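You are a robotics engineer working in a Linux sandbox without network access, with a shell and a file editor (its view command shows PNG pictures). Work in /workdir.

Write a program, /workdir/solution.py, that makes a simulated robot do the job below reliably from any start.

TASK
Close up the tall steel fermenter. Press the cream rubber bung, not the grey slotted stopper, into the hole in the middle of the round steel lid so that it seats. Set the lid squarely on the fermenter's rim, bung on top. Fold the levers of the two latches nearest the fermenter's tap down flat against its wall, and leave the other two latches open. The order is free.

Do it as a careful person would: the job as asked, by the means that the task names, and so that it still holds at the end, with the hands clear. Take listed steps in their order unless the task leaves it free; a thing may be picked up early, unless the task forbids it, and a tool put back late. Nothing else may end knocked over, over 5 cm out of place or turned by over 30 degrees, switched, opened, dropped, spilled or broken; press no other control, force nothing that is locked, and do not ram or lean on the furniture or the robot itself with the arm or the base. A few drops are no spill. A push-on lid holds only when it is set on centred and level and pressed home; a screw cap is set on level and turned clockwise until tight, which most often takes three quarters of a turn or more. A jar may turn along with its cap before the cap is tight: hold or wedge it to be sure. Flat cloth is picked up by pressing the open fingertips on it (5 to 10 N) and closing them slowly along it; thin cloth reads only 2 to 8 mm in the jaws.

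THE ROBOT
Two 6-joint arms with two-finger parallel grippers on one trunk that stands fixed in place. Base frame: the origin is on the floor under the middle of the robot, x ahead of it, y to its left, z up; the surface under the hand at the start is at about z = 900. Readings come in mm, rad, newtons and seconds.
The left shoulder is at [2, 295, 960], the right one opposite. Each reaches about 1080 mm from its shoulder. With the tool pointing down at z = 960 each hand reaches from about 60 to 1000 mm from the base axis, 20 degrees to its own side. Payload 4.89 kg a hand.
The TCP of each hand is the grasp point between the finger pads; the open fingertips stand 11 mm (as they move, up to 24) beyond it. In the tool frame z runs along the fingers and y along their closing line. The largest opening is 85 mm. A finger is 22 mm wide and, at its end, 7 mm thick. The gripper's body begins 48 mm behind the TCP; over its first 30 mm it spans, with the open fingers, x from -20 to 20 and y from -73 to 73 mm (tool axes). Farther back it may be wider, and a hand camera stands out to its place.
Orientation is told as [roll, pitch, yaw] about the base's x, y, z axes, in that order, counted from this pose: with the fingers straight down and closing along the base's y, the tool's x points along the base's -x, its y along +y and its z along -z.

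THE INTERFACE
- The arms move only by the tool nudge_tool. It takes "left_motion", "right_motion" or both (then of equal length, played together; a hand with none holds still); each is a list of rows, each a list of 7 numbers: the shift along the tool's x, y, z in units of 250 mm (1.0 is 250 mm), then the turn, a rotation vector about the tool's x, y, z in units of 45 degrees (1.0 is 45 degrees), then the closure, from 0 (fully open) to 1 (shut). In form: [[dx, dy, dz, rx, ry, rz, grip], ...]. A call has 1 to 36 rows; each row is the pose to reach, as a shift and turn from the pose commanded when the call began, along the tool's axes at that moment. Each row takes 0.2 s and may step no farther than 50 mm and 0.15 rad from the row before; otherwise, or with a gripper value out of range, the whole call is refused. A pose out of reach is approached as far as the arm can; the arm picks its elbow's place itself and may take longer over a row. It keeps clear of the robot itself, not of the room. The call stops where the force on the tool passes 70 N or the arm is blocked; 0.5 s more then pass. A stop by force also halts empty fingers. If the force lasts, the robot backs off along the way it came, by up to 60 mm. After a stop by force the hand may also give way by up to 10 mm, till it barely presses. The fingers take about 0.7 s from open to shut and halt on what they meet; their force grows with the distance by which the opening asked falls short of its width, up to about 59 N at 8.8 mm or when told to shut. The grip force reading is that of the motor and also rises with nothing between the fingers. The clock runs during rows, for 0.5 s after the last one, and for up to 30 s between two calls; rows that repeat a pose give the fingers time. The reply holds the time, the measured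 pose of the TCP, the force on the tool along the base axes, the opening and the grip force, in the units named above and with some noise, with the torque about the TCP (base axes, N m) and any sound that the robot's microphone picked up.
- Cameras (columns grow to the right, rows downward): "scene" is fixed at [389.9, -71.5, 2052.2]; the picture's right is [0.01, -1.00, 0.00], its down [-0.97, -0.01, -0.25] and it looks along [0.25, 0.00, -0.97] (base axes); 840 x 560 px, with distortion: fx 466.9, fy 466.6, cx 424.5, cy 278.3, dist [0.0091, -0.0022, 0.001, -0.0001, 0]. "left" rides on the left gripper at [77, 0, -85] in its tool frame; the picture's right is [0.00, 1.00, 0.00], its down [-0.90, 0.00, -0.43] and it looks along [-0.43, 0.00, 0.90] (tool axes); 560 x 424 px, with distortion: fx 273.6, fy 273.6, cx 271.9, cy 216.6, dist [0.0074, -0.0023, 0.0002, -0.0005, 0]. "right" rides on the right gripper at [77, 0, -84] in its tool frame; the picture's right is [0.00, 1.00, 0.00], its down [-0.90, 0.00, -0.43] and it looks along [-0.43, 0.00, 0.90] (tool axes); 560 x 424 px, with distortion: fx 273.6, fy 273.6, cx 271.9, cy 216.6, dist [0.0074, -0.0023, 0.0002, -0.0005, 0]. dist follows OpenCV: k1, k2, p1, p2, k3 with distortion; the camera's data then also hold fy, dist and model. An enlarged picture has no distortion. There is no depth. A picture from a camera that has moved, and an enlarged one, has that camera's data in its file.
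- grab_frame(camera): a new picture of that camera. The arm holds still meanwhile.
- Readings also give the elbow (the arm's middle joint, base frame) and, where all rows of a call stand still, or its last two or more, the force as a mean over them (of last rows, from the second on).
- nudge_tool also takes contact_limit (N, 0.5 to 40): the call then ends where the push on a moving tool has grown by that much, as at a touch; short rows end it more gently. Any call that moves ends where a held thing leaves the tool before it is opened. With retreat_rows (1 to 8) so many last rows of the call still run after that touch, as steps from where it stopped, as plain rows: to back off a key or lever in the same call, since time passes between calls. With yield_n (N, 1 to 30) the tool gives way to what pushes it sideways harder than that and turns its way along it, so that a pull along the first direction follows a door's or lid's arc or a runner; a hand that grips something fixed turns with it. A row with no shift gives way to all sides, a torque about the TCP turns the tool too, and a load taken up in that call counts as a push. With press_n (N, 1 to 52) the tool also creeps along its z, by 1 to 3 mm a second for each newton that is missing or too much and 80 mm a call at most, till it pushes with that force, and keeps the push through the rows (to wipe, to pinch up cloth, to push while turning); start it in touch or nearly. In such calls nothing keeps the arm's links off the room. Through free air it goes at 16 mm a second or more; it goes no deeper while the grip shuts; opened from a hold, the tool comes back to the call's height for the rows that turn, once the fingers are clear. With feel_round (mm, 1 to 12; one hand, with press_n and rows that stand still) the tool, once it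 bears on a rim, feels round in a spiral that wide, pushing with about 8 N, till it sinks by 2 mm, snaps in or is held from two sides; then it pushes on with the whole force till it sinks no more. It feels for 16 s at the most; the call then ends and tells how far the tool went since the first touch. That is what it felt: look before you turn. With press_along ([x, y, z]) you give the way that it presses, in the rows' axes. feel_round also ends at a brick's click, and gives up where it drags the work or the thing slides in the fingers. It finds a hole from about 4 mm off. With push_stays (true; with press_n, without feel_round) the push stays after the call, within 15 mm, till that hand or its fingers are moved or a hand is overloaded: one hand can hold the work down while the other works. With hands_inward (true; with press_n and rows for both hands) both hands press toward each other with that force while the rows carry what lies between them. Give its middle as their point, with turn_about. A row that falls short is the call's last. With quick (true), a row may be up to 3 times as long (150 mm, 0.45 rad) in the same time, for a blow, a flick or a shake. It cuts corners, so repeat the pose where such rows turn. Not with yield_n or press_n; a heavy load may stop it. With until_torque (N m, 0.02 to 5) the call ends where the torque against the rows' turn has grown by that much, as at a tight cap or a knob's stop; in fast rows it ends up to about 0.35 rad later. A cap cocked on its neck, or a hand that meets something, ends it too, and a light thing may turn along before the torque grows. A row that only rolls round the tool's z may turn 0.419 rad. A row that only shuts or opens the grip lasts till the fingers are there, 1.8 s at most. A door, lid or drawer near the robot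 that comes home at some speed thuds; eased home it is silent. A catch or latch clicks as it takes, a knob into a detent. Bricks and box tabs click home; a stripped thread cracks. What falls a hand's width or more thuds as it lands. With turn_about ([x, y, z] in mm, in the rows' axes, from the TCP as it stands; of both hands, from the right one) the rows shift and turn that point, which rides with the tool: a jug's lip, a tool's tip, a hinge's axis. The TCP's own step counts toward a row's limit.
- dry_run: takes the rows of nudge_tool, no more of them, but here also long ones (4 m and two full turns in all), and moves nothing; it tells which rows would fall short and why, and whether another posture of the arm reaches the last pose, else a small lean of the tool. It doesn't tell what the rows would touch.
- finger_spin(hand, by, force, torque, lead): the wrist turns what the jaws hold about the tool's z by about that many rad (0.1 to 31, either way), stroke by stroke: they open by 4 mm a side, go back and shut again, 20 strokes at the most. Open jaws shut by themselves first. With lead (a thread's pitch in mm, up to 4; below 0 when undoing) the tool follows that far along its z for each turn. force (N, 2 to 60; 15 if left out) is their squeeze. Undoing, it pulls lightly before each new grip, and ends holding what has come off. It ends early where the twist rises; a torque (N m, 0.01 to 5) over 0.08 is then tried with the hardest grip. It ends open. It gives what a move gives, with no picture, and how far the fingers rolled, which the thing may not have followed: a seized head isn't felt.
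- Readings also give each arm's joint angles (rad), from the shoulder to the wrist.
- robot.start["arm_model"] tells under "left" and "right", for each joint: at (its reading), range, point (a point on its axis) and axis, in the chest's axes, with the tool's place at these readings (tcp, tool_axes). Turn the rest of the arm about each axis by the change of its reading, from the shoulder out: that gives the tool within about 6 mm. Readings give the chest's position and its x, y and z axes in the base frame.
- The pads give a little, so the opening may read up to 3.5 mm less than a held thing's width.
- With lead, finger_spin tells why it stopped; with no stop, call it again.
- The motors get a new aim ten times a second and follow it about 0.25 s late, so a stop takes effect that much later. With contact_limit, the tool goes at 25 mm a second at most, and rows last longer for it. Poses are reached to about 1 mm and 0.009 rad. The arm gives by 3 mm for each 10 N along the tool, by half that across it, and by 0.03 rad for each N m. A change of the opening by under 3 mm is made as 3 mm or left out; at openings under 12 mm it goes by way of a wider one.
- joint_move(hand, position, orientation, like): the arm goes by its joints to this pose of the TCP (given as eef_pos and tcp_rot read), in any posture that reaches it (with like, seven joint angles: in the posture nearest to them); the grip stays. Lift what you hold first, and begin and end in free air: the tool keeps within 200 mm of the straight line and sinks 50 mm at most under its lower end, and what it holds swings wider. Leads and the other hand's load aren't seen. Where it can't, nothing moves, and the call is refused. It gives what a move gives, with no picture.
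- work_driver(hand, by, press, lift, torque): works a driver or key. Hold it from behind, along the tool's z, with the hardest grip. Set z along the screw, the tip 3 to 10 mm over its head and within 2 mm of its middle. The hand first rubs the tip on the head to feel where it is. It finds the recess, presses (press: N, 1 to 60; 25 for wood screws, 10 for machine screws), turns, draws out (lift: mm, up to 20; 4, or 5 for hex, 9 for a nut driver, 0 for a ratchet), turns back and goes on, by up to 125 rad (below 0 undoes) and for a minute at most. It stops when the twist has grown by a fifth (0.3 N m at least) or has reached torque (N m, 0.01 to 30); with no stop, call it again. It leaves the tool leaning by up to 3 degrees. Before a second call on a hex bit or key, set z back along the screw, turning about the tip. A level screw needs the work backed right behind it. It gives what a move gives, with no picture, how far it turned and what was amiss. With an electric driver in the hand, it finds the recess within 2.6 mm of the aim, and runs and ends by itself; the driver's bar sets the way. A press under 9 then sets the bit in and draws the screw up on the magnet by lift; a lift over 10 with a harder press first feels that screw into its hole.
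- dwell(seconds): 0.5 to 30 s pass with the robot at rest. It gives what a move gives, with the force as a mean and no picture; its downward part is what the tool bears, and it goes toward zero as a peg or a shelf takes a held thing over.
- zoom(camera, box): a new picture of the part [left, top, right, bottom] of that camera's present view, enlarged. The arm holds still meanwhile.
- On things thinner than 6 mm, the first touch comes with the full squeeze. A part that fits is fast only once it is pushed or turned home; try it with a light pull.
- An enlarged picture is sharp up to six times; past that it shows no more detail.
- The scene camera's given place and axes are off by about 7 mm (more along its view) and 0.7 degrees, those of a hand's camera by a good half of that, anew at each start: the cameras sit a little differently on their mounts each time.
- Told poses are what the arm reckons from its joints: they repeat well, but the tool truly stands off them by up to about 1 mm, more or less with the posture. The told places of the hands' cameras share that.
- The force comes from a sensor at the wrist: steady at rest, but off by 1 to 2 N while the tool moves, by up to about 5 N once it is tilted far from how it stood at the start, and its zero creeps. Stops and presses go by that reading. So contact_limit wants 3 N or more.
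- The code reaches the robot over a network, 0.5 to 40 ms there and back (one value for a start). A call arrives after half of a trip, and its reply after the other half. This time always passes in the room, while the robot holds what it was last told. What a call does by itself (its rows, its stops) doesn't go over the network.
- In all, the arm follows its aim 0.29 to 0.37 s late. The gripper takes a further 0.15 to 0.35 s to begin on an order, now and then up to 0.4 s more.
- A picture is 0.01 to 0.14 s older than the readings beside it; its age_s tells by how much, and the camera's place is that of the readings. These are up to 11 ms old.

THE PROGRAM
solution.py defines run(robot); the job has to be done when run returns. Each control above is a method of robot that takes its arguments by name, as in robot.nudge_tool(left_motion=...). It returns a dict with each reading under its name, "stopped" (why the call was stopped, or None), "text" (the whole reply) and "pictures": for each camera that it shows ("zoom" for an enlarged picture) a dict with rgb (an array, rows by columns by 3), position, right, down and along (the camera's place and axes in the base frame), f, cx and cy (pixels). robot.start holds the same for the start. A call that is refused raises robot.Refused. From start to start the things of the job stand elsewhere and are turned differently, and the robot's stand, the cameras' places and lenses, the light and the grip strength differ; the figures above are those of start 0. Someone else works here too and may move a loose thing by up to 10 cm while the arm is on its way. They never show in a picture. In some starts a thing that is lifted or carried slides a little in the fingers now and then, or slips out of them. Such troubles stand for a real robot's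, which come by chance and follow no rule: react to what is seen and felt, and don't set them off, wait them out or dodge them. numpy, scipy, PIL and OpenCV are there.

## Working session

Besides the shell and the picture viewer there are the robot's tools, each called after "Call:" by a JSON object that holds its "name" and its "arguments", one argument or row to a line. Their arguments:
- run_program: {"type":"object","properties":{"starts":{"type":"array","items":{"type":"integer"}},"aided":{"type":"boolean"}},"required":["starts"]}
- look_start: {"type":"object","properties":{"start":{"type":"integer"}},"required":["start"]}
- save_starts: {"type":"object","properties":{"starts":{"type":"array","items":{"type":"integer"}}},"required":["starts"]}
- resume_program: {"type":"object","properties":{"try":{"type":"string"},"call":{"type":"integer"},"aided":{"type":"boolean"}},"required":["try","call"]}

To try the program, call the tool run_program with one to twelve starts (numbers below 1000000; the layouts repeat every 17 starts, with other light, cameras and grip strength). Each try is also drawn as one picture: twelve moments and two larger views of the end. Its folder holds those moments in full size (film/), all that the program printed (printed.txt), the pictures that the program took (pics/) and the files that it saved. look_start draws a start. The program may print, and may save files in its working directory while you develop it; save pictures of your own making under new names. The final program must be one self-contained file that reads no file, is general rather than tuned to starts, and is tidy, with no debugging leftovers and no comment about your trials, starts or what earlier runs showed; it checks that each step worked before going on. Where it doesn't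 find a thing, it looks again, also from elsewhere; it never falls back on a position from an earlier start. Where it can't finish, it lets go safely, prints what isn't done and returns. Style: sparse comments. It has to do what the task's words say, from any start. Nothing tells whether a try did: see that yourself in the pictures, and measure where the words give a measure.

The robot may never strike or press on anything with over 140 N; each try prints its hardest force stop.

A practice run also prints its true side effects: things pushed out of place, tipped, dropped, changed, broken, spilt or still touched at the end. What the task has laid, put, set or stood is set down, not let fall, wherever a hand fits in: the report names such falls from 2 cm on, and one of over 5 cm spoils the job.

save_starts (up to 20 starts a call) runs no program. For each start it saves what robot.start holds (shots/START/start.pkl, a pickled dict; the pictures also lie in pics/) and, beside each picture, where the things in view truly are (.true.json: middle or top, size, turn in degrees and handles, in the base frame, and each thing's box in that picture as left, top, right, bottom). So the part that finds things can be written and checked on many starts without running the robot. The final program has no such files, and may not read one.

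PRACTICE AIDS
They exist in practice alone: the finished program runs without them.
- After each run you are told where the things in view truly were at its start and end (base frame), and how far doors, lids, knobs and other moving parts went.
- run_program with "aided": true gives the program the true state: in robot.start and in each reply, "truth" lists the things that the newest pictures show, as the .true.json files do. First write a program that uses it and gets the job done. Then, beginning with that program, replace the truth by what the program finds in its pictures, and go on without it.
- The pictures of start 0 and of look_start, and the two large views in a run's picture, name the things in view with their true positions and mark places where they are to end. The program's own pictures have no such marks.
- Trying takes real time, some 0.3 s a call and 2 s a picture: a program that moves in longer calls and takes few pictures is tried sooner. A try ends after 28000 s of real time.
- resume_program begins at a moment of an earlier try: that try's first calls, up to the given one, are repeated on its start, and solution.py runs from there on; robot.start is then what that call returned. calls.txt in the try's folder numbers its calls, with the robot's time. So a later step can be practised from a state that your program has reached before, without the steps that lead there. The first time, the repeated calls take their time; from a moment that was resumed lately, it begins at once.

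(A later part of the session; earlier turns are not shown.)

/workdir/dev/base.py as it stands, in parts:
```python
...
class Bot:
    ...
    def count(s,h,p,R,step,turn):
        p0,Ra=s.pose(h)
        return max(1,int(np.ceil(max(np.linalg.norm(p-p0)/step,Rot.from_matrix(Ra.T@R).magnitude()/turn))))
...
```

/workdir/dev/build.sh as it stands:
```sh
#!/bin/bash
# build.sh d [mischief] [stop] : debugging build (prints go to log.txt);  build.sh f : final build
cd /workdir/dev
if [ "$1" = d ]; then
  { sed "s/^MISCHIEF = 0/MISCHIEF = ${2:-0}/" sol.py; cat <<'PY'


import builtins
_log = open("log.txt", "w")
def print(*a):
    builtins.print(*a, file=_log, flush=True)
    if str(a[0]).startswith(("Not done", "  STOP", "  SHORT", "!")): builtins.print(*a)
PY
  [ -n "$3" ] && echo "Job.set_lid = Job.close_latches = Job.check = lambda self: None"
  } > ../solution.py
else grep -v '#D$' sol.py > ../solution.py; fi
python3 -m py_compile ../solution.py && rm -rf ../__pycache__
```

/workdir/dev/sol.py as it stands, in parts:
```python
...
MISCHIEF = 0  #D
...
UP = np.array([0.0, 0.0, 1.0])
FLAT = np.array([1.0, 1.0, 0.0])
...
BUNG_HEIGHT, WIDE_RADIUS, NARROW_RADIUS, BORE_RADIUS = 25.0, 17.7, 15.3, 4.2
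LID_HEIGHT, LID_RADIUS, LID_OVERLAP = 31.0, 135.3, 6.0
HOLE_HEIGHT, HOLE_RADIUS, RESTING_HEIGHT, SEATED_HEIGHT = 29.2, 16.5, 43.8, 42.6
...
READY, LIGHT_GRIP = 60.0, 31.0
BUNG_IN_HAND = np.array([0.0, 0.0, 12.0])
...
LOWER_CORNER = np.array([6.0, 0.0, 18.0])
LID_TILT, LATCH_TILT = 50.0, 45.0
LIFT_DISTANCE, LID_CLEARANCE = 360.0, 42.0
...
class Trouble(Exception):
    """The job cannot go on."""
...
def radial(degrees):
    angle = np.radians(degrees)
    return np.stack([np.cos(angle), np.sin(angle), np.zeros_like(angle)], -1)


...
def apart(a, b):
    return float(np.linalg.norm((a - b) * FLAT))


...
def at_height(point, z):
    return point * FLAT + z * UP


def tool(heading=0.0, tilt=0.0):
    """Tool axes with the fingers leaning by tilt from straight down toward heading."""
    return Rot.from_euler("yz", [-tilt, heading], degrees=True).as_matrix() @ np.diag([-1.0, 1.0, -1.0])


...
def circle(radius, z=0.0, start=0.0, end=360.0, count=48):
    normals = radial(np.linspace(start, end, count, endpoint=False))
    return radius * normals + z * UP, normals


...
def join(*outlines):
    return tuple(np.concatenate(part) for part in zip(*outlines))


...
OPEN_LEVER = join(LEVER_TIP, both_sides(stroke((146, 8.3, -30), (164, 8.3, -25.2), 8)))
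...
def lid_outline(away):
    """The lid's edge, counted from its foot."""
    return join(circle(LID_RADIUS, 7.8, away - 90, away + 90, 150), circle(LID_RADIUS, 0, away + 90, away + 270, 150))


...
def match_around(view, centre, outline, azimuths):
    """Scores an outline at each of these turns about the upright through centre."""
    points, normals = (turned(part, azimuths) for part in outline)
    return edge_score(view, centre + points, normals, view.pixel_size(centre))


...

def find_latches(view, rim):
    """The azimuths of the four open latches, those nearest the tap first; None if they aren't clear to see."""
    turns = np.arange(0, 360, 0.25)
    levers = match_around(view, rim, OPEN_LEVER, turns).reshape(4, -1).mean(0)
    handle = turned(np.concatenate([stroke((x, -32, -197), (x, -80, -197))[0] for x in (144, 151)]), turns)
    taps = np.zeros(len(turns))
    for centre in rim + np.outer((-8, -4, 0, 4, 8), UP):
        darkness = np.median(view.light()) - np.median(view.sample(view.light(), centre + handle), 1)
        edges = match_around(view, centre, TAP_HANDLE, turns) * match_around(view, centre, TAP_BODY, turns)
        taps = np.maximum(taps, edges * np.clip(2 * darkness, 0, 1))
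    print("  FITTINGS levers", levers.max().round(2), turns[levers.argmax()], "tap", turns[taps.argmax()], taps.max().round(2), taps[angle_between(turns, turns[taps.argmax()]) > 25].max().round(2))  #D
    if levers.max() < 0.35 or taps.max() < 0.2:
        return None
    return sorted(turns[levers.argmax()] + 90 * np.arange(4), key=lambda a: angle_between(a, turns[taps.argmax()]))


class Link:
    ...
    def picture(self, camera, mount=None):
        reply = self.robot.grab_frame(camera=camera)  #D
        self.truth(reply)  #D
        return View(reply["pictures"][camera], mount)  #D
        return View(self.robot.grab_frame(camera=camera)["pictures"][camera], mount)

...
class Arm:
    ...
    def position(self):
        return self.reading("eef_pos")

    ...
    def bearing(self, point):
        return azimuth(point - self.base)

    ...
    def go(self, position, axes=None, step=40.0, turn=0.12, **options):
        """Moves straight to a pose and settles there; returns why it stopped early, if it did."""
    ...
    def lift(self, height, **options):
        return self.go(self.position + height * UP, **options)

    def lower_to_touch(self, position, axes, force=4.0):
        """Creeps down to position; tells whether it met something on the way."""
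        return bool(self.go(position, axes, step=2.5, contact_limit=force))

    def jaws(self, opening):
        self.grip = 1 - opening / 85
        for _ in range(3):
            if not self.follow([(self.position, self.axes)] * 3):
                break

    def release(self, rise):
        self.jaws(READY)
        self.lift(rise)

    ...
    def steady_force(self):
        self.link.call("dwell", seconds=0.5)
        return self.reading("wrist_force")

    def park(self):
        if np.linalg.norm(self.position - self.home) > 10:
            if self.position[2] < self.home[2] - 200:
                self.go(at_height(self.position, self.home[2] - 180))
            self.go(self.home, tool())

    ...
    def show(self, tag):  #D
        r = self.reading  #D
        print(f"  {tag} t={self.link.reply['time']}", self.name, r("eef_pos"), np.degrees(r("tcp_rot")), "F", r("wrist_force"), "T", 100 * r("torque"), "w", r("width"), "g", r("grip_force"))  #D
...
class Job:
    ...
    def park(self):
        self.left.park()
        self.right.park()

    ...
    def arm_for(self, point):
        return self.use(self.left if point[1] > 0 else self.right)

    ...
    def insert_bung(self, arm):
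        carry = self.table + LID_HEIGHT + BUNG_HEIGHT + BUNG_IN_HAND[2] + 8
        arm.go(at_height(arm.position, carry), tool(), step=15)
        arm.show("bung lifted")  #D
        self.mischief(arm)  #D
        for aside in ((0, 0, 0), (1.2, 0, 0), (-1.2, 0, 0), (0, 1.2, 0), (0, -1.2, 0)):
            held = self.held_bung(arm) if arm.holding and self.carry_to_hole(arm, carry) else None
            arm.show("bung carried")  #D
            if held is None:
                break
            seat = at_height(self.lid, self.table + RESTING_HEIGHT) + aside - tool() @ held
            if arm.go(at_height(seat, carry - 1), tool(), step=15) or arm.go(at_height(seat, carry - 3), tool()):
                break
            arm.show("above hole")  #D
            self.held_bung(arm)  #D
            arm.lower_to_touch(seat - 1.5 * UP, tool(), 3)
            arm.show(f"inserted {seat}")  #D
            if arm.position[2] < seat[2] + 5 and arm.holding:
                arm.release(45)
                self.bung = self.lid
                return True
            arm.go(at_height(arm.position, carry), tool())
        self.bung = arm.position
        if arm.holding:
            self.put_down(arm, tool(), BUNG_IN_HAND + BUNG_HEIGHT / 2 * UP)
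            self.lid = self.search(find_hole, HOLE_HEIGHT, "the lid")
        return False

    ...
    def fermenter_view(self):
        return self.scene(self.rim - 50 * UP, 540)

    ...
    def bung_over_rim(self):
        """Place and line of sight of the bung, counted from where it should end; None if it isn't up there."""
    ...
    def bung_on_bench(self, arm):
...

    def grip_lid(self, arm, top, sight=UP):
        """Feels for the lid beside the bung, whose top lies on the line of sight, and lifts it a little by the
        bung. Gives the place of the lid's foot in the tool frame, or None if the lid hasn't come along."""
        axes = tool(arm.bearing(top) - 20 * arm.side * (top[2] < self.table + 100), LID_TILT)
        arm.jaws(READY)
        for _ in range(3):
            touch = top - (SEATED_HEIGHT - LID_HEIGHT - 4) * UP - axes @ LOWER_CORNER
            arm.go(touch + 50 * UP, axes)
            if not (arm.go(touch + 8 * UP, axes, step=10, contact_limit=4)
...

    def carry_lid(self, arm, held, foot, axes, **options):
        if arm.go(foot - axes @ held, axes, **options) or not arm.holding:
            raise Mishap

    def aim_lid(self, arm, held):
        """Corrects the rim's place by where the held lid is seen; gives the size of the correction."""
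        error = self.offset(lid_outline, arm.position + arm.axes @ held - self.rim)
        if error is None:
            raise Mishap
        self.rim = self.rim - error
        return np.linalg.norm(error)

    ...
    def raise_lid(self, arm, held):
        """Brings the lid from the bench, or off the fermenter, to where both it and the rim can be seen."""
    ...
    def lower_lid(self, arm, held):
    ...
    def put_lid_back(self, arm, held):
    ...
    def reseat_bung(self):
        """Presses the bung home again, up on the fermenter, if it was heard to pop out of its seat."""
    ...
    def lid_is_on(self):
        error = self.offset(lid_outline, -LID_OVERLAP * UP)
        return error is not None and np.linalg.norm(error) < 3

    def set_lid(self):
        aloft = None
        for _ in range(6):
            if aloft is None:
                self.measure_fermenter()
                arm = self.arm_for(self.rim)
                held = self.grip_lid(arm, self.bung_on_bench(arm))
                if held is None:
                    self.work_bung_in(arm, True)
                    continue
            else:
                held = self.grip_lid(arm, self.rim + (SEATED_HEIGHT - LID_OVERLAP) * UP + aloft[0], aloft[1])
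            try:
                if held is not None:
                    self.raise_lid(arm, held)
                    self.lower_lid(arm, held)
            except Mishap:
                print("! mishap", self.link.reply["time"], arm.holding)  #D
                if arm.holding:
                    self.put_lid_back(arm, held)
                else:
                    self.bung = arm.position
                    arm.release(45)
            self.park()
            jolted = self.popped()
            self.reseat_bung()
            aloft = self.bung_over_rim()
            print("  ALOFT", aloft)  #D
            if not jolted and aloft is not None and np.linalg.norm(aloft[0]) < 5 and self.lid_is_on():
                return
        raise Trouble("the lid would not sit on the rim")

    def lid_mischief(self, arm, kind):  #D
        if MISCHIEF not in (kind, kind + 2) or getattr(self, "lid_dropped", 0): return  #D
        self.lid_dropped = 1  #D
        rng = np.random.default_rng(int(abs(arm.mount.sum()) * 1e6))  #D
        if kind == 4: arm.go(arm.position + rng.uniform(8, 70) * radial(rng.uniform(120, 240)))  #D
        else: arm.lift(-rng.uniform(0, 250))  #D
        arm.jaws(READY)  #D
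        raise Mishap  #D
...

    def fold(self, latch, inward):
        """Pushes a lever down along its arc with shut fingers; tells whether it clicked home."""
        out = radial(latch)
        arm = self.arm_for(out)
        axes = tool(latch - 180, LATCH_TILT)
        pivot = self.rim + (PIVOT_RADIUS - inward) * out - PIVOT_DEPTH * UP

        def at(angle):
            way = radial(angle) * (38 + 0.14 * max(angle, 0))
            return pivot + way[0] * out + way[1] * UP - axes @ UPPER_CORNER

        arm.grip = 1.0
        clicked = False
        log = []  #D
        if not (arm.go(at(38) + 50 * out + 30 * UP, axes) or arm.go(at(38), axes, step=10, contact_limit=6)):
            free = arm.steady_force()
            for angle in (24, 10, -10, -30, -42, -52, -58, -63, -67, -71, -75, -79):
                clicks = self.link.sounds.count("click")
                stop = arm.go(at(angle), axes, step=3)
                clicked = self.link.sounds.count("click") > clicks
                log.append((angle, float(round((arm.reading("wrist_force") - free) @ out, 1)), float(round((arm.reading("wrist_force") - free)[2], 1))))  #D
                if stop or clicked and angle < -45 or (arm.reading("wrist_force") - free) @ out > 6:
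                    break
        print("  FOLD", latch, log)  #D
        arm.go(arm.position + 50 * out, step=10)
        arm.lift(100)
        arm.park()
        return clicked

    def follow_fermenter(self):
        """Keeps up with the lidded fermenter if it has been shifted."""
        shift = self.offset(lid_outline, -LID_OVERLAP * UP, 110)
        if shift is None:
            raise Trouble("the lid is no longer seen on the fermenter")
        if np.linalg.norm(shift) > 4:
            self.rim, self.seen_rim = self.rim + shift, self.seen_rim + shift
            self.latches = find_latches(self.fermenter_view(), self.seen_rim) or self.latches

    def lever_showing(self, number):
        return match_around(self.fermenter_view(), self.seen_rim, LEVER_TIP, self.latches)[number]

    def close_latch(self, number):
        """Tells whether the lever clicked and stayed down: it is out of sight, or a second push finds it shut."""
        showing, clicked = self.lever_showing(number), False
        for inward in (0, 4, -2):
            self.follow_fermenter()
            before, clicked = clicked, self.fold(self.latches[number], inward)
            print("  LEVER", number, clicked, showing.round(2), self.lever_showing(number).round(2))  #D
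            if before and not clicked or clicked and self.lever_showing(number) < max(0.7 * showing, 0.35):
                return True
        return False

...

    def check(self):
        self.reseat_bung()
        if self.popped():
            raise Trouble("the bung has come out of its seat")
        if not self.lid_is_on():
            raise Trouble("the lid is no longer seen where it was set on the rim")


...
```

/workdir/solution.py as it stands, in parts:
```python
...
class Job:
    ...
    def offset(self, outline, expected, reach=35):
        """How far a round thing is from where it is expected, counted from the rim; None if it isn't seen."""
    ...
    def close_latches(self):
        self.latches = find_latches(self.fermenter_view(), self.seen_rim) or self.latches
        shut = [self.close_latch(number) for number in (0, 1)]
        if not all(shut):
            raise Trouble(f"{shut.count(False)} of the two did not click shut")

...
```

```bash
cd /workdir/dev; cp sol.py sol_v3.py; python3 - <<'E'
s=open('sol.py').read()
def rep(a,b):
    global s
    assert s.count(a)==1,(s.count(a),a)
    s=s.replace(a,b)
rep("LID_HEIGHT, LID_RADIUS, LID_OVERLAP = 31.0, 135.3, 6.0","LID_HEIGHT, LID_RADIUS, LID_OVERLAP = 31.0, 135.5, 6.0")
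rep("return join(circle(LID_RADIUS, 7.8, away - 90, away + 90, 150), circle(LID_RADIUS, 0, away + 90, away + 270, 150))",
    "return join(circle(LID_RADIUS, 9, away - 90, away + 90, 150), circle(LID_RADIUS, 1.2, away + 90, away + 270, 150))")
rep("""            arm.go(at_height(arm.position, carry), tool())
        self.bung = arm.position
""","""            arm.go(at_height(arm.position, carry), tool())
            if apart(held, BUNG_IN_HAND) > 2:
                break  # It has slid in the fingers and needs a fresh grip.
        self.bung = arm.position
""")
rep('''def find_latches(view, rim):
    """The azimuths of the four open latches, those nearest the tap first; None if they aren't clear to see."""
    turns = np.arange(0, 360, 0.25)
    levers = match_around(view, rim, OPEN_LEVER, turns).reshape(4, -1).mean(0)
''','''def match_levers(view, rim):
    """Scores four open levers round this place at each quarter of a degree from 0 to 90."""
    return match_around(view, rim, OPEN_LEVER, np.arange(0, 360, 0.25)).reshape(4, -1).mean(0)


def find_latches(view, rim):
    """The azimuths of the four open latches, those nearest the tap first; None if they aren't clear to see."""
    turns, levers = np.arange(0, 360, 0.25), match_levers(view, rim)
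''')
a=s.index("    def grip_lid(self"); b=s.index("    def carry_lid(self")
s=s[:a]+'''    def top_aloft(self, shift):
        return self.rim + (SEATED_HEIGHT - LID_OVERLAP) * UP + shift

    def reach_round_bung(self, arm, top, sight):
        """Feels for the lid beside the bung, whose top lies on the line of sight, and leaves the open fingers
        on both sides of the bung. Gives the true place of its top, or None if the lid isn't felt."""
        axes = tool(arm.bearing(top) - 20 * arm.side * (top[2] < self.table + 100), LID_TILT)
        arm.jaws(READY)
        for _ in range(3):
            touch = top - (SEATED_HEIGHT - LID_HEIGHT - 4) * UP - axes @ LOWER_CORNER
            arm.go(touch + 50 * UP, axes)
            if not (arm.go(touch + 8 * UP, axes, step=10, contact_limit=4)
                    or arm.lower_to_touch(touch - 10 * UP, axes, 3)):
                break
            arm.show(f"lid touch {touch}")  #D
            higher = arm.position[2] - touch[2]
            top = top + higher * sight
            if abs(higher) < 3:
                arm.go(at_height(touch, arm.position[2] + 4.2), axes)
                return top
        return None

    def take_lid(self, arm, top, sight=UP):
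        """Lifts the lid a little by the bung; gives the place of its foot in the tool frame, or None if it stays."""
        top = self.reach_round_bung(arm, top, sight)
        if top is not None:
            empty = arm.steady_force()
            arm.jaws(0)
            held = (top - SEATED_HEIGHT * UP - arm.position) @ arm.axes
            arm.show("lid gripped")  #D
            arm.lift(15, step=4)
            weight = (empty - arm.steady_force())[2]
            arm.show(f"lid lifted {weight:.1f}")  #D
            if arm.holding and weight > 2.2:
                return held
            if arm.holding:
                arm.lower_to_touch(arm.position - 16 * UP, arm.axes)
        arm.release(50)
        return None

'''+s[b:]
rep("held = self.grip_lid(arm, self.bung_on_bench(arm))","held = self.take_lid(arm, self.bung_on_bench(arm))")
rep("held = self.grip_lid(arm, self.rim + (SEATED_HEIGHT - LID_OVERLAP) * UP + aloft[0], aloft[1])","held = self.take_lid(arm, self.top_aloft(aloft[0]), aloft[1])")
a=s.index("    def follow_fermenter(self"); b=s.index("    def lever_showing(self")
s=s[:a]+s[b:]
rep('''    def set_lid(self):
''','''    def lid_aside(self):
        """Like bung_over_rim, but keeps up with the fermenter if it has been shifted along with its lid."""
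        self.reseat_bung()
        aloft = self.bung_over_rim() or self.bung_over_rim()
        if aloft is None:
            raise Trouble("the lid is no longer seen on the fermenter")
        shift, sight = aloft
        print("  ASIDE", shift)  #D
        if np.linalg.norm(shift) > 3:
            view = self.fermenter_view()
            print("  levers", match_levers(view, self.seen_rim + shift).max(), match_levers(view, self.seen_rim).max())  #D
            if match_levers(view, self.seen_rim + shift).max() > match_levers(view, self.seen_rim).max() + 0.05:
                self.rim, self.seen_rim = self.rim + shift, self.seen_rim + shift
                self.latches = find_latches(view, self.seen_rim) or self.latches
                return 0 * shift, sight
        return shift, sight

    def keep_lid_centred(self):
        """Slides the lid back to the middle of the rim if it has crept aside."""
        for allowed in (3, 4, 5):
            shift, sight = self.lid_aside()
            if np.linalg.norm(shift) < allowed:
                return
            arm = self.arm_for(self.rim)
            top = self.reach_round_bung(arm, self.top_aloft(shift), sight)
            if top is not None:
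                arm.jaws(0)
                arm.show("lid gripped")  #D
                arm.go(arm.position + (self.rim - top) * FLAT, step=2, contact_limit=8)
                arm.show("lid slid")  #D
            arm.release(45)
            arm.park()
        if np.linalg.norm(self.lid_aside()[0]) > 6:
            raise Trouble("the lid would not stay in the middle of the rim")

    def set_lid(self):
''')
rep("            self.follow_fermenter()\n","            self.keep_lid_centred()\n")
rep('''    def check(self):
        self.reseat_bung()
''','''    def check(self):
        self.keep_lid_centred()
''')
rep("return error is not None and np.linalg.norm(error) < 3","return error is not None and np.linalg.norm(error) < 6")
rep("np.linalg.norm(aloft[0]) < 5 and self.lid_is_on()","np.linalg.norm(aloft[0]) < 5 and self.lid_is_on()")
open('sol.py','w').write(s)
E
./build.sh d; cat >> ../solution.py <<'E'

def run(robot):
    job = Job(robot)
    job.rim = np.array([874.3, -75.3, 1217.3]) + np.array([-7.7+0.4+0.5, 12.7-1.3+0.1+0.7, 0]) + np.array([0.1,0.1,0])
    job.seen_rim = np.array([872.9, -75.5, 1221.5])
    job.latches = [235.75, 145.75, 325.75, 55.75]
    job.link.sounds = ["snap"]
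    job.lid = np.array([459., -104, 929])
    print(job.rim)
    job.keep_lid_centred()
    job.link.picture("scene")
    print(job.close_latch(1))
    job.check()
    job.link.picture("scene")
E
```

```text
(no output)
```

Call:
{"name": "resume_program", "arguments": {
  "try": "030_start334",
  "call": 136,
  "aided": true
}}

```text
start 334: the program ran to its end; ended at 220 s after 45 calls; force stops 0; side effects: none; picture: runs/035_start334/film.png
truly, at the start (base frame, mm): fermenter lid middle [459.0, -104.0, 915.0], turned -6.0 degrees; fermenter rim top [867.0, -63.0, 1217.0], turned -90.0 degrees; front right lid latch middle [779.0, -191.0, 1188.0], turned to 100.0 degrees (shut 0.0, open 100.0); front left lid latch middle [739.0, 25.0, 1188.0], turned to 100.0 degrees (shut 0.0, open 100.0); front left latch bail middle [731.0, 31.0, 1227.0], turned to -118.0 degrees (shut 0.0, open -118.0); front right latch bail middle [773.0, -199.0, 1227.0], turned to -118.0 degrees (shut 0.0, open -118.0); drilled bung middle [500.0, 130.0, 912.0], turned -90.0 degrees
truly, at the end (base frame, mm): fermenter lid middle [867.0, -63.0, 1227.0], turned -37.0 degrees; fermenter rim top [868.0, -63.0, 1217.0], turned -90.0 degrees; front right lid latch middle [789.0, -176.0, 1164.0], turned to -0.0 degrees (shut 0.0, open 100.0); front left lid latch middle [754.0, 16.0, 1164.0], turned to 0.1 degrees (shut 0.0, open 100.0)
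truly, parts that move: front right lid latch turns from 0 (shut) to 100 (open) degrees: 100 at the start, 0 to 100 on the way, -0 at the end; front left lid latch turns from 0 (shut) to 100 (open) degrees: 100 at the start, 0.1 to 100 on the way, 0.1 at the end; front left latch bail turns from 0 (shut) to -118 (open) degrees: -118 at the start, -118 to -0.1 on the way, -0.1 at the end; front right latch bail turns from 0 (shut) to -118 (open) degrees: -118 at the start, -118 to -0 on the way, -0 at the end; fermenter valve lever turns from 0 (shut) to 90 (open) degrees: 0 at the start, 0 to 0 on the way, 0 at the end; back right lid latch turns from 0 (shut) to 100 (open) degrees: 99.8 at the start, 99.6 to 99.8 on the way, 99.6 at the end; back right latch bail turns from 0 (shut) to -118 (open) degrees: -117.8 at the start, -117.8 to -117.6 on the way, -117.6 at the end; back left lid latch turns from 0 (shut) to 100 (open) degrees: 99.8 at the start, 99.6 to 99.8 on the way, 99.6 at the end
```

```bash
cd /workdir/runs; grep -v -E '^     (hole|cream|rim|bung) ' 035_start334/log.txt | cut -c1-220
```

```text
[ 867.6  -63.  1217.3]
      TRUE 164.8 fermenter lid [869.0, -58.0, 1227.0] 0 [1211.0, 1242.0]
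      TRUE 164.8 fermenter rim [868.0, -63.0, 1217.0] None None
  ASIDE [1.2 5.9 0. ]
  levers 0.34224394 0.48799163
  lid touch [ 859.7  -61.2 1262.5] t=176.1 right [ 859.1  -61.5 1263.2] [  0.1 -50.   24. ] F [-1.  -1.7  2. ] T [ 4.  3. 12.] w 60.1 g 0.6
  lid gripped t=179.2 right [ 860.   -61.6 1267.6] [  0.  -50.   24.5] F [-0.2 -2.9  1.5] T [ 3. -3. -2.] w 35.6 g 51.6
  lid slid t=180.8 right [ 858.9  -66.9 1267.5] [  0.1 -50.   24.6] F [-2.1 -0.6  0.3] T [  6. -12.   0.] w 35.6 g 51.6
      TRUE 188.3 fermenter lid [867.0, -63.0, 1227.0] 0 [1211.0, 1242.0]
  ASIDE [-0.4  0.8  0. ]
  ASIDE [-0.4  0.8  0. ]
   212.1 heard: click
  FOLD 145.75 [(24, 0.2, 1.1), (10, 0.2, 1.1), (-10, 0.2, 0.7), (-30, 0.4, 0.4), (-42, -0.1, 0.4), (-52, 0.8, 0.7), (-58, 0.2, 0.9), (-63, 1.3, 0.6), (-67, 0.2, 0.1)]
  LEVER 1 True 0.56 0.03
True
  ASIDE [-0.4  0.8  0. ]
  OFFSET lid_outline [-0. -0. -6.] [-0.3  0.1  0. ] 0.77 1
```

View /workdir/runs/035_start334/film.png

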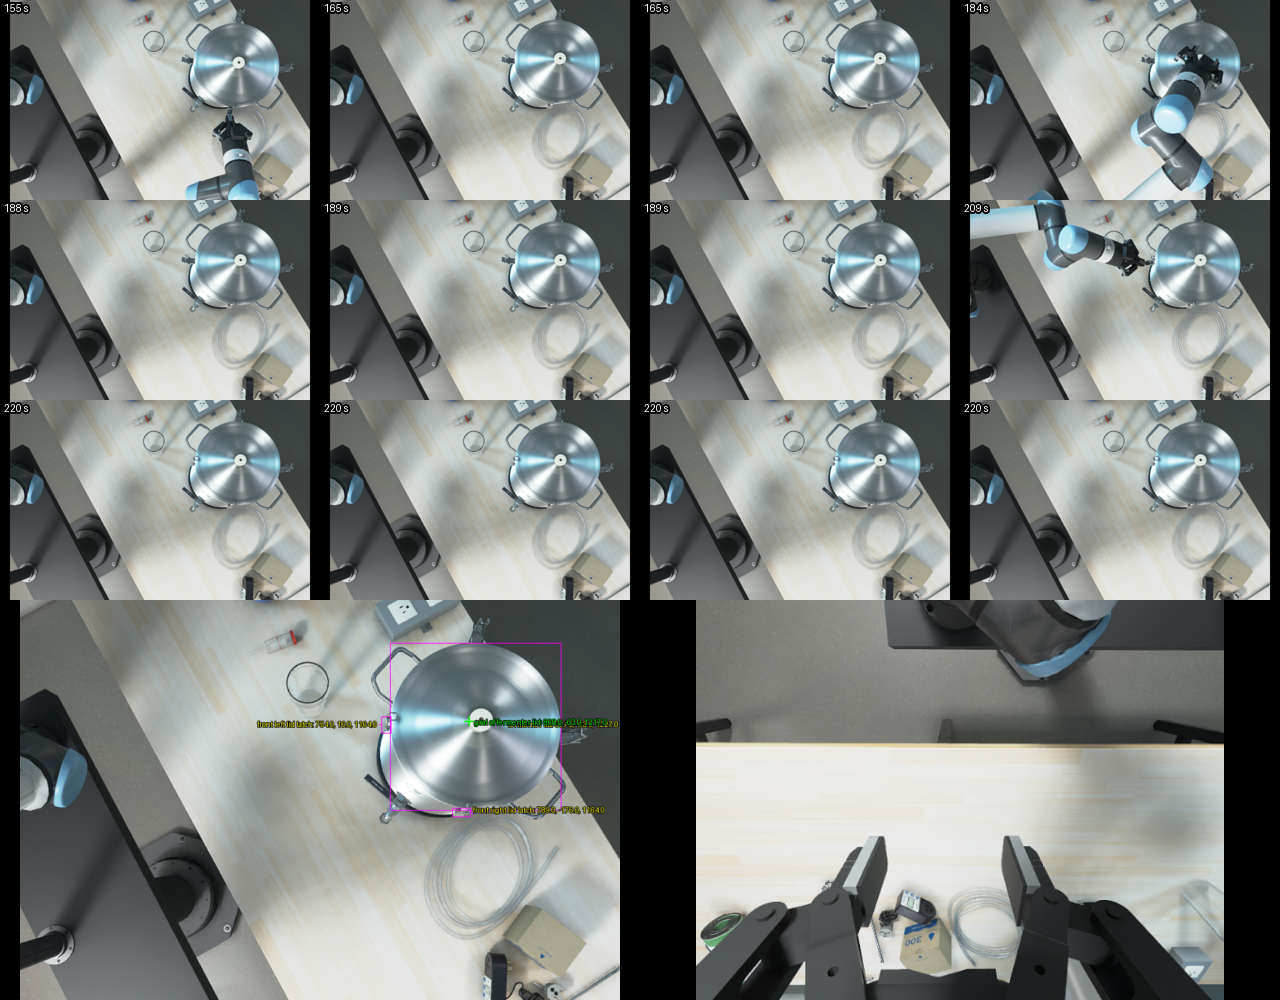

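```bash
cd /workdir/runs; for d in *_start*; do [ -f $d/log.txt ] && n=$(grep -c 'TRUE.*fermenter rim' $d/log.txt) && [ $n -gt 1 ] && echo $d $(grep 'TRUE.*fermenter rim' $d/log.txt | sed 's/.*TRUE//; s/fermenter rim//; s/None//g' | tr -d '\n' | cut -c1-200); done; grep -v -E '^     (hole|cream|rim|bung) ' 030_start202/log.txt | sed -n '/RIM/,$p' | cut -c1-200; grep -n '' 030_start202/calls.txt | sed -n '105,135p' | cut -d: -f2 | tr '\n' ';'
```

```text
014_start18 5.1 [817.0, -63.0, 1217.0] 56.9 [855.0, -95.0, 1217.0]
019_start112 5.2 [867.0, 37.0, 1217.0] 639.9 [907.0, 112.0, 1217.0]
030_start202 5.2 [917.0, 37.0, 1217.0] 123.1 [918.0, 37.0, 1217.0]
030_start334 5.3 [867.0, -63.0, 1217.0] 164.8 [868.0, -63.0, 1217.0]
  RIM [ 934.7   61.  1217.3] 0.86 1.0 [ 934.7   61.  1217.3] [236.5 146.5 326.5  56.5]
      TRUE 79.7 drilled bung [502.0, -80.0, 930.0] 0 [918.0, 943.0]
  lid touch [497.6 -71.5 951.5] t=91.5 left [498.  -72.1 951.6] [ -0.3 -50.  -68.4] F [-0.1 -1.6  2.1] T [19. -6.  5.] w 60.0 g 0.4
  lid gripped t=95.7 left [497.8 -71.  956.2] [  0.1 -50.  -68.4] F [ 0.  -0.8  1. ] T [14. -3.  0.] w 35.5 g 53.0
  lid lifted 4.4 t=98.6 left [497.5 -71.  970.7] [  0.  -49.9 -68.4] F [ 0.  -1.  -4.2] T [11. -2.  1.] w 35.5 g 52.9
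  lid up t=104.0 left [ 582.5  -45.8 1314.6] [ -0.2 -49.9 -22.2] F [-0.1 -1.1 -4.5] T [10. -4.  9.] w 35.5 g 52.6
      TRUE 104.0 fermenter lid [592.0, -50.0, 1274.0] 0 [1258.0, 1290.0]
      TRUE 104.0 drilled bung [592.0, -50.0, 1289.0] 0 [1277.0, 1302.0]
  OFFSET rim_outline [0. 0. 0.] [ 0.  -0.1  0. ] 0.84 2
  OFFSET lid_outline [-343.  -111.2   41.5] [16.6 18.4  0. ] 0.73 1
  lid over t=108.5 left [ 908.9   46.6 1316.8] [  0.3 -50.  -23.7] F [-0.5 -1.3 -4.4] T [13. -5. 10.] w 35.5 g 52.7
      TRUE 108.5 fermenter lid [918.0, 43.0, 1276.0] 0 [1260.0, 1292.0]
      TRUE 108.5 drilled bung [918.0, 43.0, 1291.0] 0 [1278.0, 1304.0]
  OFFSET lid_outline [ 0.1 -0.3 43.7] [0.4 6.8 0. ] 0.75 4
      TRUE 110.8 fermenter lid [918.0, 35.0, 1240.0] 0 [1224.0, 1256.0]
      TRUE 110.8 drilled bung [918.0, 35.0, 1255.0] 0 [1242.0, 1268.0]
  OFFSET lid_outline [ 0.4 -0.8  7.7] [ 2.9 -0.4  0. ] 0.68 1
  lid down [ 0.8  0.5 -4.7] t=114.6 left [ 905.9   41.2 1268.3] [  0.2 -50.4 -23.6] F [ 2.2 -2.6  1.8] T [ 7. 21. -5.] w 35.5 g 53.0
      TRUE 114.6 fermenter lid [915.0, 39.0, 1229.0] 1 [1212.0, 1246.0]
      TRUE 114.6 drilled bung [915.0, 39.0, 1244.0] 1 [1231.0, 1257.0]
      TRUE 114.6 fermenter lid [914.0, 39.0, 1229.0] 1 [1211.0, 1246.0]
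      TRUE 114.6 drilled bung [914.0, 39.0, 1244.0] 1 [1231.0, 1257.0]
  OFFSET lid_outline [ 0.8  0.5 -4.7] [-0.8 -0.3  0. ] 0.66 1
      TRUE 123.1 fermenter lid [915.0, 36.0, 1227.0] 0 [1211.0, 1242.0]
      TRUE 123.1 fermenter rim [918.0, 37.0, 1217.0] None None
  ALOFT (array([-2.9, -1. ,  0. ]), array([-0.7, -0.2,  1. ]))
  OFFSET lid_outline [-0. -0. -6.] [1.  0.5 0. ] 0.75 1
  FITTINGS levers 0.6 56.0 tap 200.5 0.38 0.06
  OFFSET lid_outline [-0. -0. -6.] [1.1 0.5 0. ] 0.79 1
   148.8 heard: click
  FOLD 236.0 [(24, -0.8, 0.0), (10, 0.4, 1.2), (-10, -0.4, 0.3), (-30, -0.4, 0.2), (-42, 0.1, 0.9), (-52, -0.2, 0.3), (-58, 0.4, 0.6), (-63, 0.6, 1.0), (-67, -0.2, -0.1)]
  LEVER 0 True 0.62 0.29
  OFFSET lid_outline [-0. -0. -6.] [1.1 0.5 0. ] 0.79 1
   181.5 heard: click
  FOLD 146.0 [(24, -0.2, 0.2), (10, 0.9, 0.6), (-10, -0.5, 0.0), (-30, -0.0, 0.3), (-42, -0.2, 0.3), (-52, 0.2, 0.3), (-58, -0.1, 0.5), (-63, 0.1, 0.0), (-67, 0.4, 0.0)]
  LEVER 1 True 0.86 0.06
  OFFSET lid_outline [-0. -0. -6.] [1.  0.5 0. ] 0.75 1
105 124.0 s zoom;106 124.1 s grab_frame;107 124.1 s zoom;108 128.8 s nudge_tool;109 132.2 s nudge_tool;110 133.2 s dwell;111 135.1 s nudge_tool;112 137.0 s nudge_tool;113 139.1 s nudge_tool;114 141.2 s nudge_tool;115 142.9 s nudge_tool;116 144.6 s nudge_tool;117 146.1 s nudge_tool;118 147.6 s nudge_tool;119 148.8 s nudge_tool;120 150.9 s nudge_tool;121 152.6 s nudge_tool;122 156.7 s nudge_tool;123 156.7 s grab_frame;124 156.8 s zoom;125 156.8 s grab_frame;126 156.8 s zoom;127 156.9 s grab_frame;128 156.9 s zoom;129 157.0 s grab_frame;130 157.0 s zoom;131 161.4 s nudge_tool;132 164.8 s nudge_tool;133 165.8 s dwell;134 167.7 s nudge_tool;135 169.6 s nudge_tool;
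```

```bash
cd /workdir/dev; ./build.sh d; cat >> ../solution.py <<'E'

def run(robot):
    job = Job(robot)
    job.rim = np.array([915.6, 36.4, 1217.3])
    job.seen_rim = np.array([934.7, 60.9, 1217.3])
    job.latches = [236, 146, 326, 56]
    job.link.sounds = ["snap"]
    job.lid = np.array([502., -80, 929])
    print(job.offset(lid_outline, -LID_OVERLAP * UP))
    job.close_latches()
    job.check()
    job.link.picture("scene")
E
```

```text
(no output)
```

Call:
{"name": "resume_program", "arguments": {
  "try": "030_start202",
  "call": 107,
  "aided": true
}}

```text
start 202: the program ran to its end; ended at 213 s after 69 calls; force stops 0; side effects: none; picture: runs/036_start202/film.png
truly, at the start (base frame, mm): fermenter lid middle [502.0, -80.0, 915.0], turned 82.0 degrees; fermenter rim top [917.0, 37.0, 1217.0], turned -90.0 degrees; front right lid latch middle [829.0, -91.0, 1188.0], turned to 100.0 degrees (shut 0.0, open 100.0); front left lid latch middle [789.0, 125.0, 1188.0], turned to 100.0 degrees (shut 0.0, open 100.0); front left latch bail middle [781.0, 131.0, 1227.0], turned to -118.0 degrees (shut 0.0, open -118.0)
truly, at the end (base frame, mm): fermenter lid middle [918.0, 35.0, 1227.0], turned 128.0 degrees; fermenter rim top [918.0, 37.0, 1217.0], turned -90.0 degrees; front right lid latch middle [838.0, -76.0, 1164.0], turned to 0.0 degrees (shut 0.0, open 100.0); front left lid latch middle [804.0, 116.0, 1164.0], turned to 0.1 degrees (shut 0.0, open 100.0)
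truly, parts that move: front right lid latch turns from 0 (shut) to 100 (open) degrees: 100 at the start, 0 to 100 on the way, 0 at the end; front left lid latch turns from 0 (shut) to 100 (open) degrees: 100 at the start, 0.1 to 100 on the way, 0.1 at the end; front left latch bail turns from 0 (shut) to -118 (open) degrees: -118 at the start, -118 to -0.1 on the way, -0.1 at the end; front right latch bail turns from 0 (shut) to -118 (open) degrees: -118 at the start, -118 to -0 on the way, -0 at the end; fermenter valve lever turns from 0 (shut) to 90 (open) degrees: 0 at the start, 0 to 0 on the way, -0 at the end; back left latch bail turns from 0 (shut) to -118 (open) degrees: -118 at the start, -118 to -117.6 on the way, -117.6 at the end; back right latch bail turns from 0 (shut) to -118 (open) degrees: -118 at the start, -118 to -117.6 on the way, -117.6 at the end; back left lid latch turns from 0 (shut) to 100 (open) degrees: 100 at the start, 99.6 to 100 on the way, 99.6 at the end
```

```bash
cd /workdir/runs; grep -v -E '^     (hole|cream|rim|bung) ' 036_start202/log.txt | cut -c1-220
```

```text
      TRUE 124.1 fermenter lid [915.0, 36.0, 1227.0] 0 [1211.0, 1242.0]
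      TRUE 124.1 fermenter rim [918.0, 37.0, 1217.0] None None
  OFFSET lid_outline [-0. -0. -6.] [0.2 0.3 0. ] 0.73 0
[0.2 0.3 0. ]
  FITTINGS levers 0.6 56.0 tap 200.5 0.38 0.06
  ASIDE [-2.9 -1.   0. ]
  levers 0.4099535 0.5955564
  lid touch [ 903.6   39.5 1262.5] t=135.8 left [ 903.4   39.8 1262.9] [ -0.1 -50.3 -24.2] F [ 0.  -1.3  0.7] T [ 12. -10.   9.] w 59.7 g 0.1
  lid gripped t=138.9 left [ 904.    39.6 1267.2] [  0.5 -49.9 -25. ] F [1.  0.1 1.3] T [13. -1. 15.] w 35.5 g 53.0
  lid slid t=140.4 left [ 906.8   39.7 1267.4] [  0.4 -49.9 -25.1] F [-1.4 -1.8  0.1] T [ 9. -3.  7.] w 35.5 g 52.3
      TRUE 148.7 fermenter lid [918.0, 35.0, 1227.0] 0 [1211.0, 1242.0]
  ASIDE [ 0.1 -2.   0. ]
   172.5 heard: click
  FOLD 236.0 [(24, -0.4, 0.9), (10, 0.4, 0.5), (-10, -0.2, 0.3), (-30, -0.7, 0.3), (-42, 0.0, 0.4), (-52, -0.2, 0.4), (-58, -0.5, 1.0), (-63, -0.1, 0.8), (-67, -0.4, 0.1)]
  LEVER 0 True 0.61 0.29
  ASIDE [ 0.1 -2.1  0. ]
   204.6 heard: click
  FOLD 146.0 [(24, 0.4, 0.2), (10, -0.2, 0.1), (-10, 0.2, 0.3), (-30, 0.2, 0.5), (-42, 0.3, 0.1), (-52, -0.4, 0.0), (-58, 0.0, 0.5), (-63, 0.6, 0.1), (-67, 0.3, -0.3)]
  LEVER 1 True 0.85 0.06
  ASIDE [ 0.2 -2.1  0. ]
  OFFSET lid_outline [-0. -0. -6.] [ 1.1 -1.6  0. ] 0.74 2
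```

```bash
cd /workdir/runs; grep -h 'lid down' 0[12][0-9]_start*/log.txt 030_*/log.txt | sed 's/t=.*//' | tr -d '\n' | sed 's/  lid down//g' | cut -c1-2500; echo; grep -h 'OFFSET rim' 0[12][0-9]_start*/log.txt 030_*/log.txt | awk '{print $(NF-1)}' | sort | uniq -c | tr '\n' ' '; cd ../dev; grep -n 'def raise_lid' -A75 sol.py | head -120
```

```text
 [ 815.2  -62.3 1209.3]  [ 865.8   38.2 1209.1]  [ 867.5  -61.5 1209.5]  [ 917.4  -13.  1208.9]  [ 917.5  -63.1 1209.7]  [ 866.1  -14.1 1209.8]  [ 866.8  -62.3 1209.7]  [ 866.5  -62.7 1209.5]  [ 863.4   37.2 1210.9]  [ 917.1   36.3 1212.5]  [ 867.7   37.4 1212.8]  [ 917.6   36.6 1212. ]  [0.7 0.3 1. ]  [-0.5  0.3  2.1]  [0.4 1.1 1.1]  [-0.1 -0.6  1.9]  [ 0.7 -0.4 -4.7]  [-0.9 -0.2 -3.8]  [-0.3 -0.3 -4.2]  [-0.2  0.1 -5.7]  [-0.6  0.2 -5.6]  [-0.6  1.4 -6.2]  [-0.3  0.8 -6.4]  [ 0.3 -0.2 -5.9]  [ 0.6  0.3 -6.1]  [ 0.5 -0.1 -5. ]  [ 0.3 -0.3 -5.6]  [-0.5  0.1 -5.5]  [ 0.3 -0.1 -6.3]  [ 0.3  0.2 -5.2]  [ 0.5  0.3 -4.9]  [-0.1  0.1 -6. ]  [ 0.8  0.5 -4.7]  [ 0.1  0.4 -5.3]  [ 0.1 -0.2 -5.7]  [ 0.  -0.2 -5.3]  [ 0.3 -0.4 -5.5]  [ 0.5  0.1 -5.4] 

      2 0.81       2 0.83       2 0.84       4 0.85       3 0.86       4 0.87       2 0.89       1 0.9 944:    def raise_lid(self, arm, held):
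945-        """Brings the lid from the bench, or off the fermenter, to where both it and the rim can be seen."""
946-        foot, aside = arm.position + arm.axes @ held, self.before_rim()
947-        clear = self.keep_off(foot, LIFT_DISTANCE) if foot[2] < self.table + 100 else at_height(foot, aside[2])
948-        self.carry_lid(arm, held, clear, arm.axes, step=15)
949-        self.carry_lid(arm, held, aside, tool(arm.bearing(self.rim), LID_TILT), step=25, turn=0.08)
950-        arm.show("lid up")  #D
951-        self.lid_mischief(arm, 3)  #D
952-        moved = self.offset(rim_outline, 0 * UP)
953-        if moved is None or np.linalg.norm(moved) > 15:
954-            raise Mishap
955-        self.rim, self.seen_rim = self.rim + moved, self.seen_rim + moved
956-        self.aim_lid(arm, held)
957-
958-    def lower_lid(self, arm, held):
959-        axes = tool(arm.bearing(self.rim), LID_TILT)
960-        self.carry_lid(arm, held, self.rim + LID_CLEARANCE * UP, axes, step=25)
961-        arm.show("lid over")  #D
962-        self.lid_mischief(arm, 4)  #D
963-        self.aim_lid(arm, held)
964-        for _ in range(4):
965-            self.carry_lid(arm, held, self.rim + 8 * UP, axes, step=10)
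966-            if self.aim_lid(arm, held) > 4:
967-                continue
968-            self.carry_lid(arm, held, self.rim + 5 * UP, axes)
969-            arm.lower_to_touch(self.rim - (LID_OVERLAP + 10) * UP - axes @ held, axes, 7)
970-            arm.show(f"lid down {arm.position + arm.axes @ held - self.rim}")  #D
971-            if arm.holding:
972-                self.aim_lid(arm, held)
973-            if not arm.holding or apart(arm.position + arm.axes @ held, self.rim) < 2:
974-                arm.release(45)
975-                return
976-        raise Mishap
977-
978-    def put_lid_back(self, arm, held):
979-        foot, aside = arm.position + arm.axes @ held, self.before_rim()
980-        if apart(foot, self.rim) < LIFT_DISTANCE - 20 and foot[2] > self.table + 100:
981-            arm.go(at_height(foot, aside[2]) - arm.axes @ held, step=10)
982-            arm.go(aside - arm.axes @ held, step=25)
983-        foot = at_height(arm.position + arm.axes @ held, self.table)
984-        if not arm.go(foot + 25 * UP - arm.axes @ held, step=20):
985-            arm.lower_to_touch(foot - 10 * UP - arm.axes @ held, arm.axes, 7)
986-        self.bung = foot
987-        arm.release(50)
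988-
989-    def popped(self):
990-        return self.link.last_heard("snap", "pop") == "pop"
991-
992-    def reseat_bung(self):
993-        """Presses the bung home again, up on the fermenter, if it was heard to pop out of its seat."""
994-        for _ in range(3):
995-            aloft = self.bung_over_rim() if self.popped() else None
996-            if aloft is None:
997-                return
998-            arm = self.arm_for(self.rim)
999-            axes = tool(arm.bearing(self.rim), LID_TILT)
1000-            touch = self.rim + (RESTING_HEIGHT - LID_OVERLAP) * UP + aloft[0] - axes @ SHUT_CORNER
1001-            arm.go(touch + 50 * UP, axes)
1002-            arm.press(touch, axes)
1003-            arm.park()
1004-
1005-    def lid_is_on(self):
1006-        error = self.offset(lid_outline, -LID_OVERLAP * UP)
1007-        return error is not None and np.linalg.norm(error) < 6
1008-
1009-    def lid_aside(self):
1010-        """Like bung_over_rim, but keeps up with the fermenter if it has been shifted along with its lid."""
1011-        self.reseat_bung()
1012-        aloft = self.bung_over_rim() or self.bung_over_rim()
1013-        if aloft is None:
1014-            raise Trouble("the lid is no longer seen on the fermenter")
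1015-        shift, sight = aloft
1016-        print("  ASIDE", shift)  #D
1017-        if np.linalg.norm(shift) > 3:
1018-            view = self.fermenter_view()
1019-            print("  levers", match_levers(view, self.seen_rim + shift).max(), match_levers(view, self.seen_rim).max())  #D
```

```bash
cd /workdir/dev; python3 - <<'E'
s=open('sol.py').read()
def rep(a,b):
    global s
    assert s.count(a)==1,(s.count(a),a)
    s=s.replace(a,b)
rep("""        moved = self.offset(rim_outline, 0 * UP)
        if moved is None or np.linalg.norm(moved) > 15:
""","""        self.shove(7)  #D
        moved = self.offset(rim_outline, 0 * UP, 110)
        if moved is None:
""")
a=s.index("    def lower_lid(self"); b=s.index("    def put_lid_back(self")
s=s[:a]+'''    def lower_lid(self, arm, held, depth):
        """Brings the lid down on the rim; tells whether it is centred there and has sunk by at least depth."""
        self.shove(6)  #D
        axes = tool(arm.bearing(self.rim), LID_TILT)
        self.carry_lid(arm, held, self.rim + LID_CLEARANCE * UP, axes, step=25)
        arm.show("lid over")  #D
        self.lid_mischief(arm, 4)  #D
        self.aim_lid(arm, held)
        if arm.go(self.rim + 8 * UP - axes @ held, axes, step=10, contact_limit=7):
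            arm.show("lid met something")  #D
            return False
        for _ in range(4):
            if self.aim_lid(arm, held) < 4:
                self.carry_lid(arm, held, self.rim + 5 * UP, axes)
                arm.lower_to_touch(self.rim - (LID_OVERLAP + 10) * UP - axes @ held, axes, 7)
                foot = arm.position + arm.axes @ held
                arm.show(f"lid down {foot - self.rim}")  #D
                if not arm.holding or foot[2] > self.rim[2] - depth:
                    return False
                self.aim_lid(arm, held)
                if apart(foot, self.rim) < 2:
                    return True
            self.carry_lid(arm, held, self.rim + 8 * UP, axes, step=10)
        return False

    def land_lid(self, arm, held):
        """A lid that stops short goes up again for another look at the rim; if that is still there, it will do."""
        for depth in (2.5, -3):
            self.raise_lid(arm, held)
            if self.lower_lid(arm, held, depth):
                arm.release(45)
                return
        raise Mishap

'''+s[b:]
rep("""                    self.raise_lid(arm, held)
                    self.lower_lid(arm, held)
""","""                    self.land_lid(arm, held)
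""")
rep("""        if arm.go(foot - axes @ held, axes, **options) or not arm.holding:
""","""        if not arm.holding or arm.go(foot - axes @ held, axes, **options) or not arm.holding:
""")
rep("""    def lid_mischief(self, arm, kind):  #D
""","""    def shove(self, kind):  #D
        if MISCHIEF != kind or getattr(self, "shoved", 0): return  #D
        self.shoved = 1  #D
        rng = np.random.default_rng(int(abs(self.seen_rim.sum()) * 1e6))  #D
        shift = rng.uniform(10, 100) * radial(rng.uniform(0, 360))  #D
        print("! shoved", shift)  #D
        self.rim, self.seen_rim = self.rim - shift, self.seen_rim - shift  #D
  #D
    def lid_mischief(self, arm, kind):  #D
""")
rep("""        out = radial(latch)
        arm = self.arm_for(out)
""","""        self.shove(8)  #D
        out = radial(latch)
        arm = self.arm_for(out)
""")
rep("""        if not (arm.go(at(38) + 50 * out + 30 * UP, axes) or arm.go(at(38), axes, step=10, contact_limit=6)):
""","""        if not (arm.go(at(38) + 60 * out + 45 * UP, axes) or self.has_moved()
                or arm.go(at(38), axes, step=10, contact_limit=6)):
""")
rep("""    def fold(self, latch, inward):
""","""    def has_moved(self):
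        aloft = self.bung_over_rim()
        print("  MOVED?", aloft)  #D
        return aloft is not None and np.linalg.norm(aloft[0]) > 7

    def fold(self, latch, inward):
""")
rep("for inward in (0, 4, -2):","for inward in (0, 1.5, 4, -2):")
open('sol.py','w').write(s)
E
./build.sh d 6; grep -n 'def fold' -A32 sol.py
```

```text
1114:    def fold(self, latch, inward):
1115-        """Pushes a lever down along its arc with shut fingers; tells whether it clicked home."""
1116-        self.shove(8)  #D
1117-        out = radial(latch)
1118-        arm = self.arm_for(out)
1119-        axes = tool(latch - 180, LATCH_TILT)
1120-        pivot = self.rim + (PIVOT_RADIUS - inward) * out - PIVOT_DEPTH * UP
1121-
1122-        def at(angle):
1123-            way = radial(angle) * (38 + 0.14 * max(angle, 0))
1124-            return pivot + way[0] * out + way[1] * UP - axes @ UPPER_CORNER
1125-
1126-        arm.grip = 1.0
1127-        clicked = False
1128-        log = []  #D
1129-        if not (arm.go(at(38) + 60 * out + 45 * UP, axes) or self.has_moved()
1130-                or arm.go(at(38), axes, step=10, contact_limit=6)):
1131-            free = arm.steady_force()
1132-            for angle in (24, 10, -10, -30, -42, -52, -58, -63, -67, -71, -75, -79):
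1133-                clicks = self.link.sounds.count("click")
1134-                stop = arm.go(at(angle), axes, step=3)
1135-                clicked = self.link.sounds.count("click") > clicks
1136-                log.append((angle, float(round((arm.reading("wrist_force") - free) @ out, 1)), float(round((arm.reading("wrist_force") - free)[2], 1))))  #D
1137-                if stop or clicked and angle < -45 or (arm.reading("wrist_force") - free) @ out > 6:
1138-                    break
1139-        print("  FOLD", latch, log)  #D
1140-        arm.go(arm.position + 50 * out, step=10)
1141-        arm.lift(100)
1142-        arm.park()
1143-        return clicked
1144-
1145-    def lever_showing(self, number):
1146-        return match_around(self.fermenter_view(), self.seen_rim, LEVER_TIP, self.latches)[number]
```

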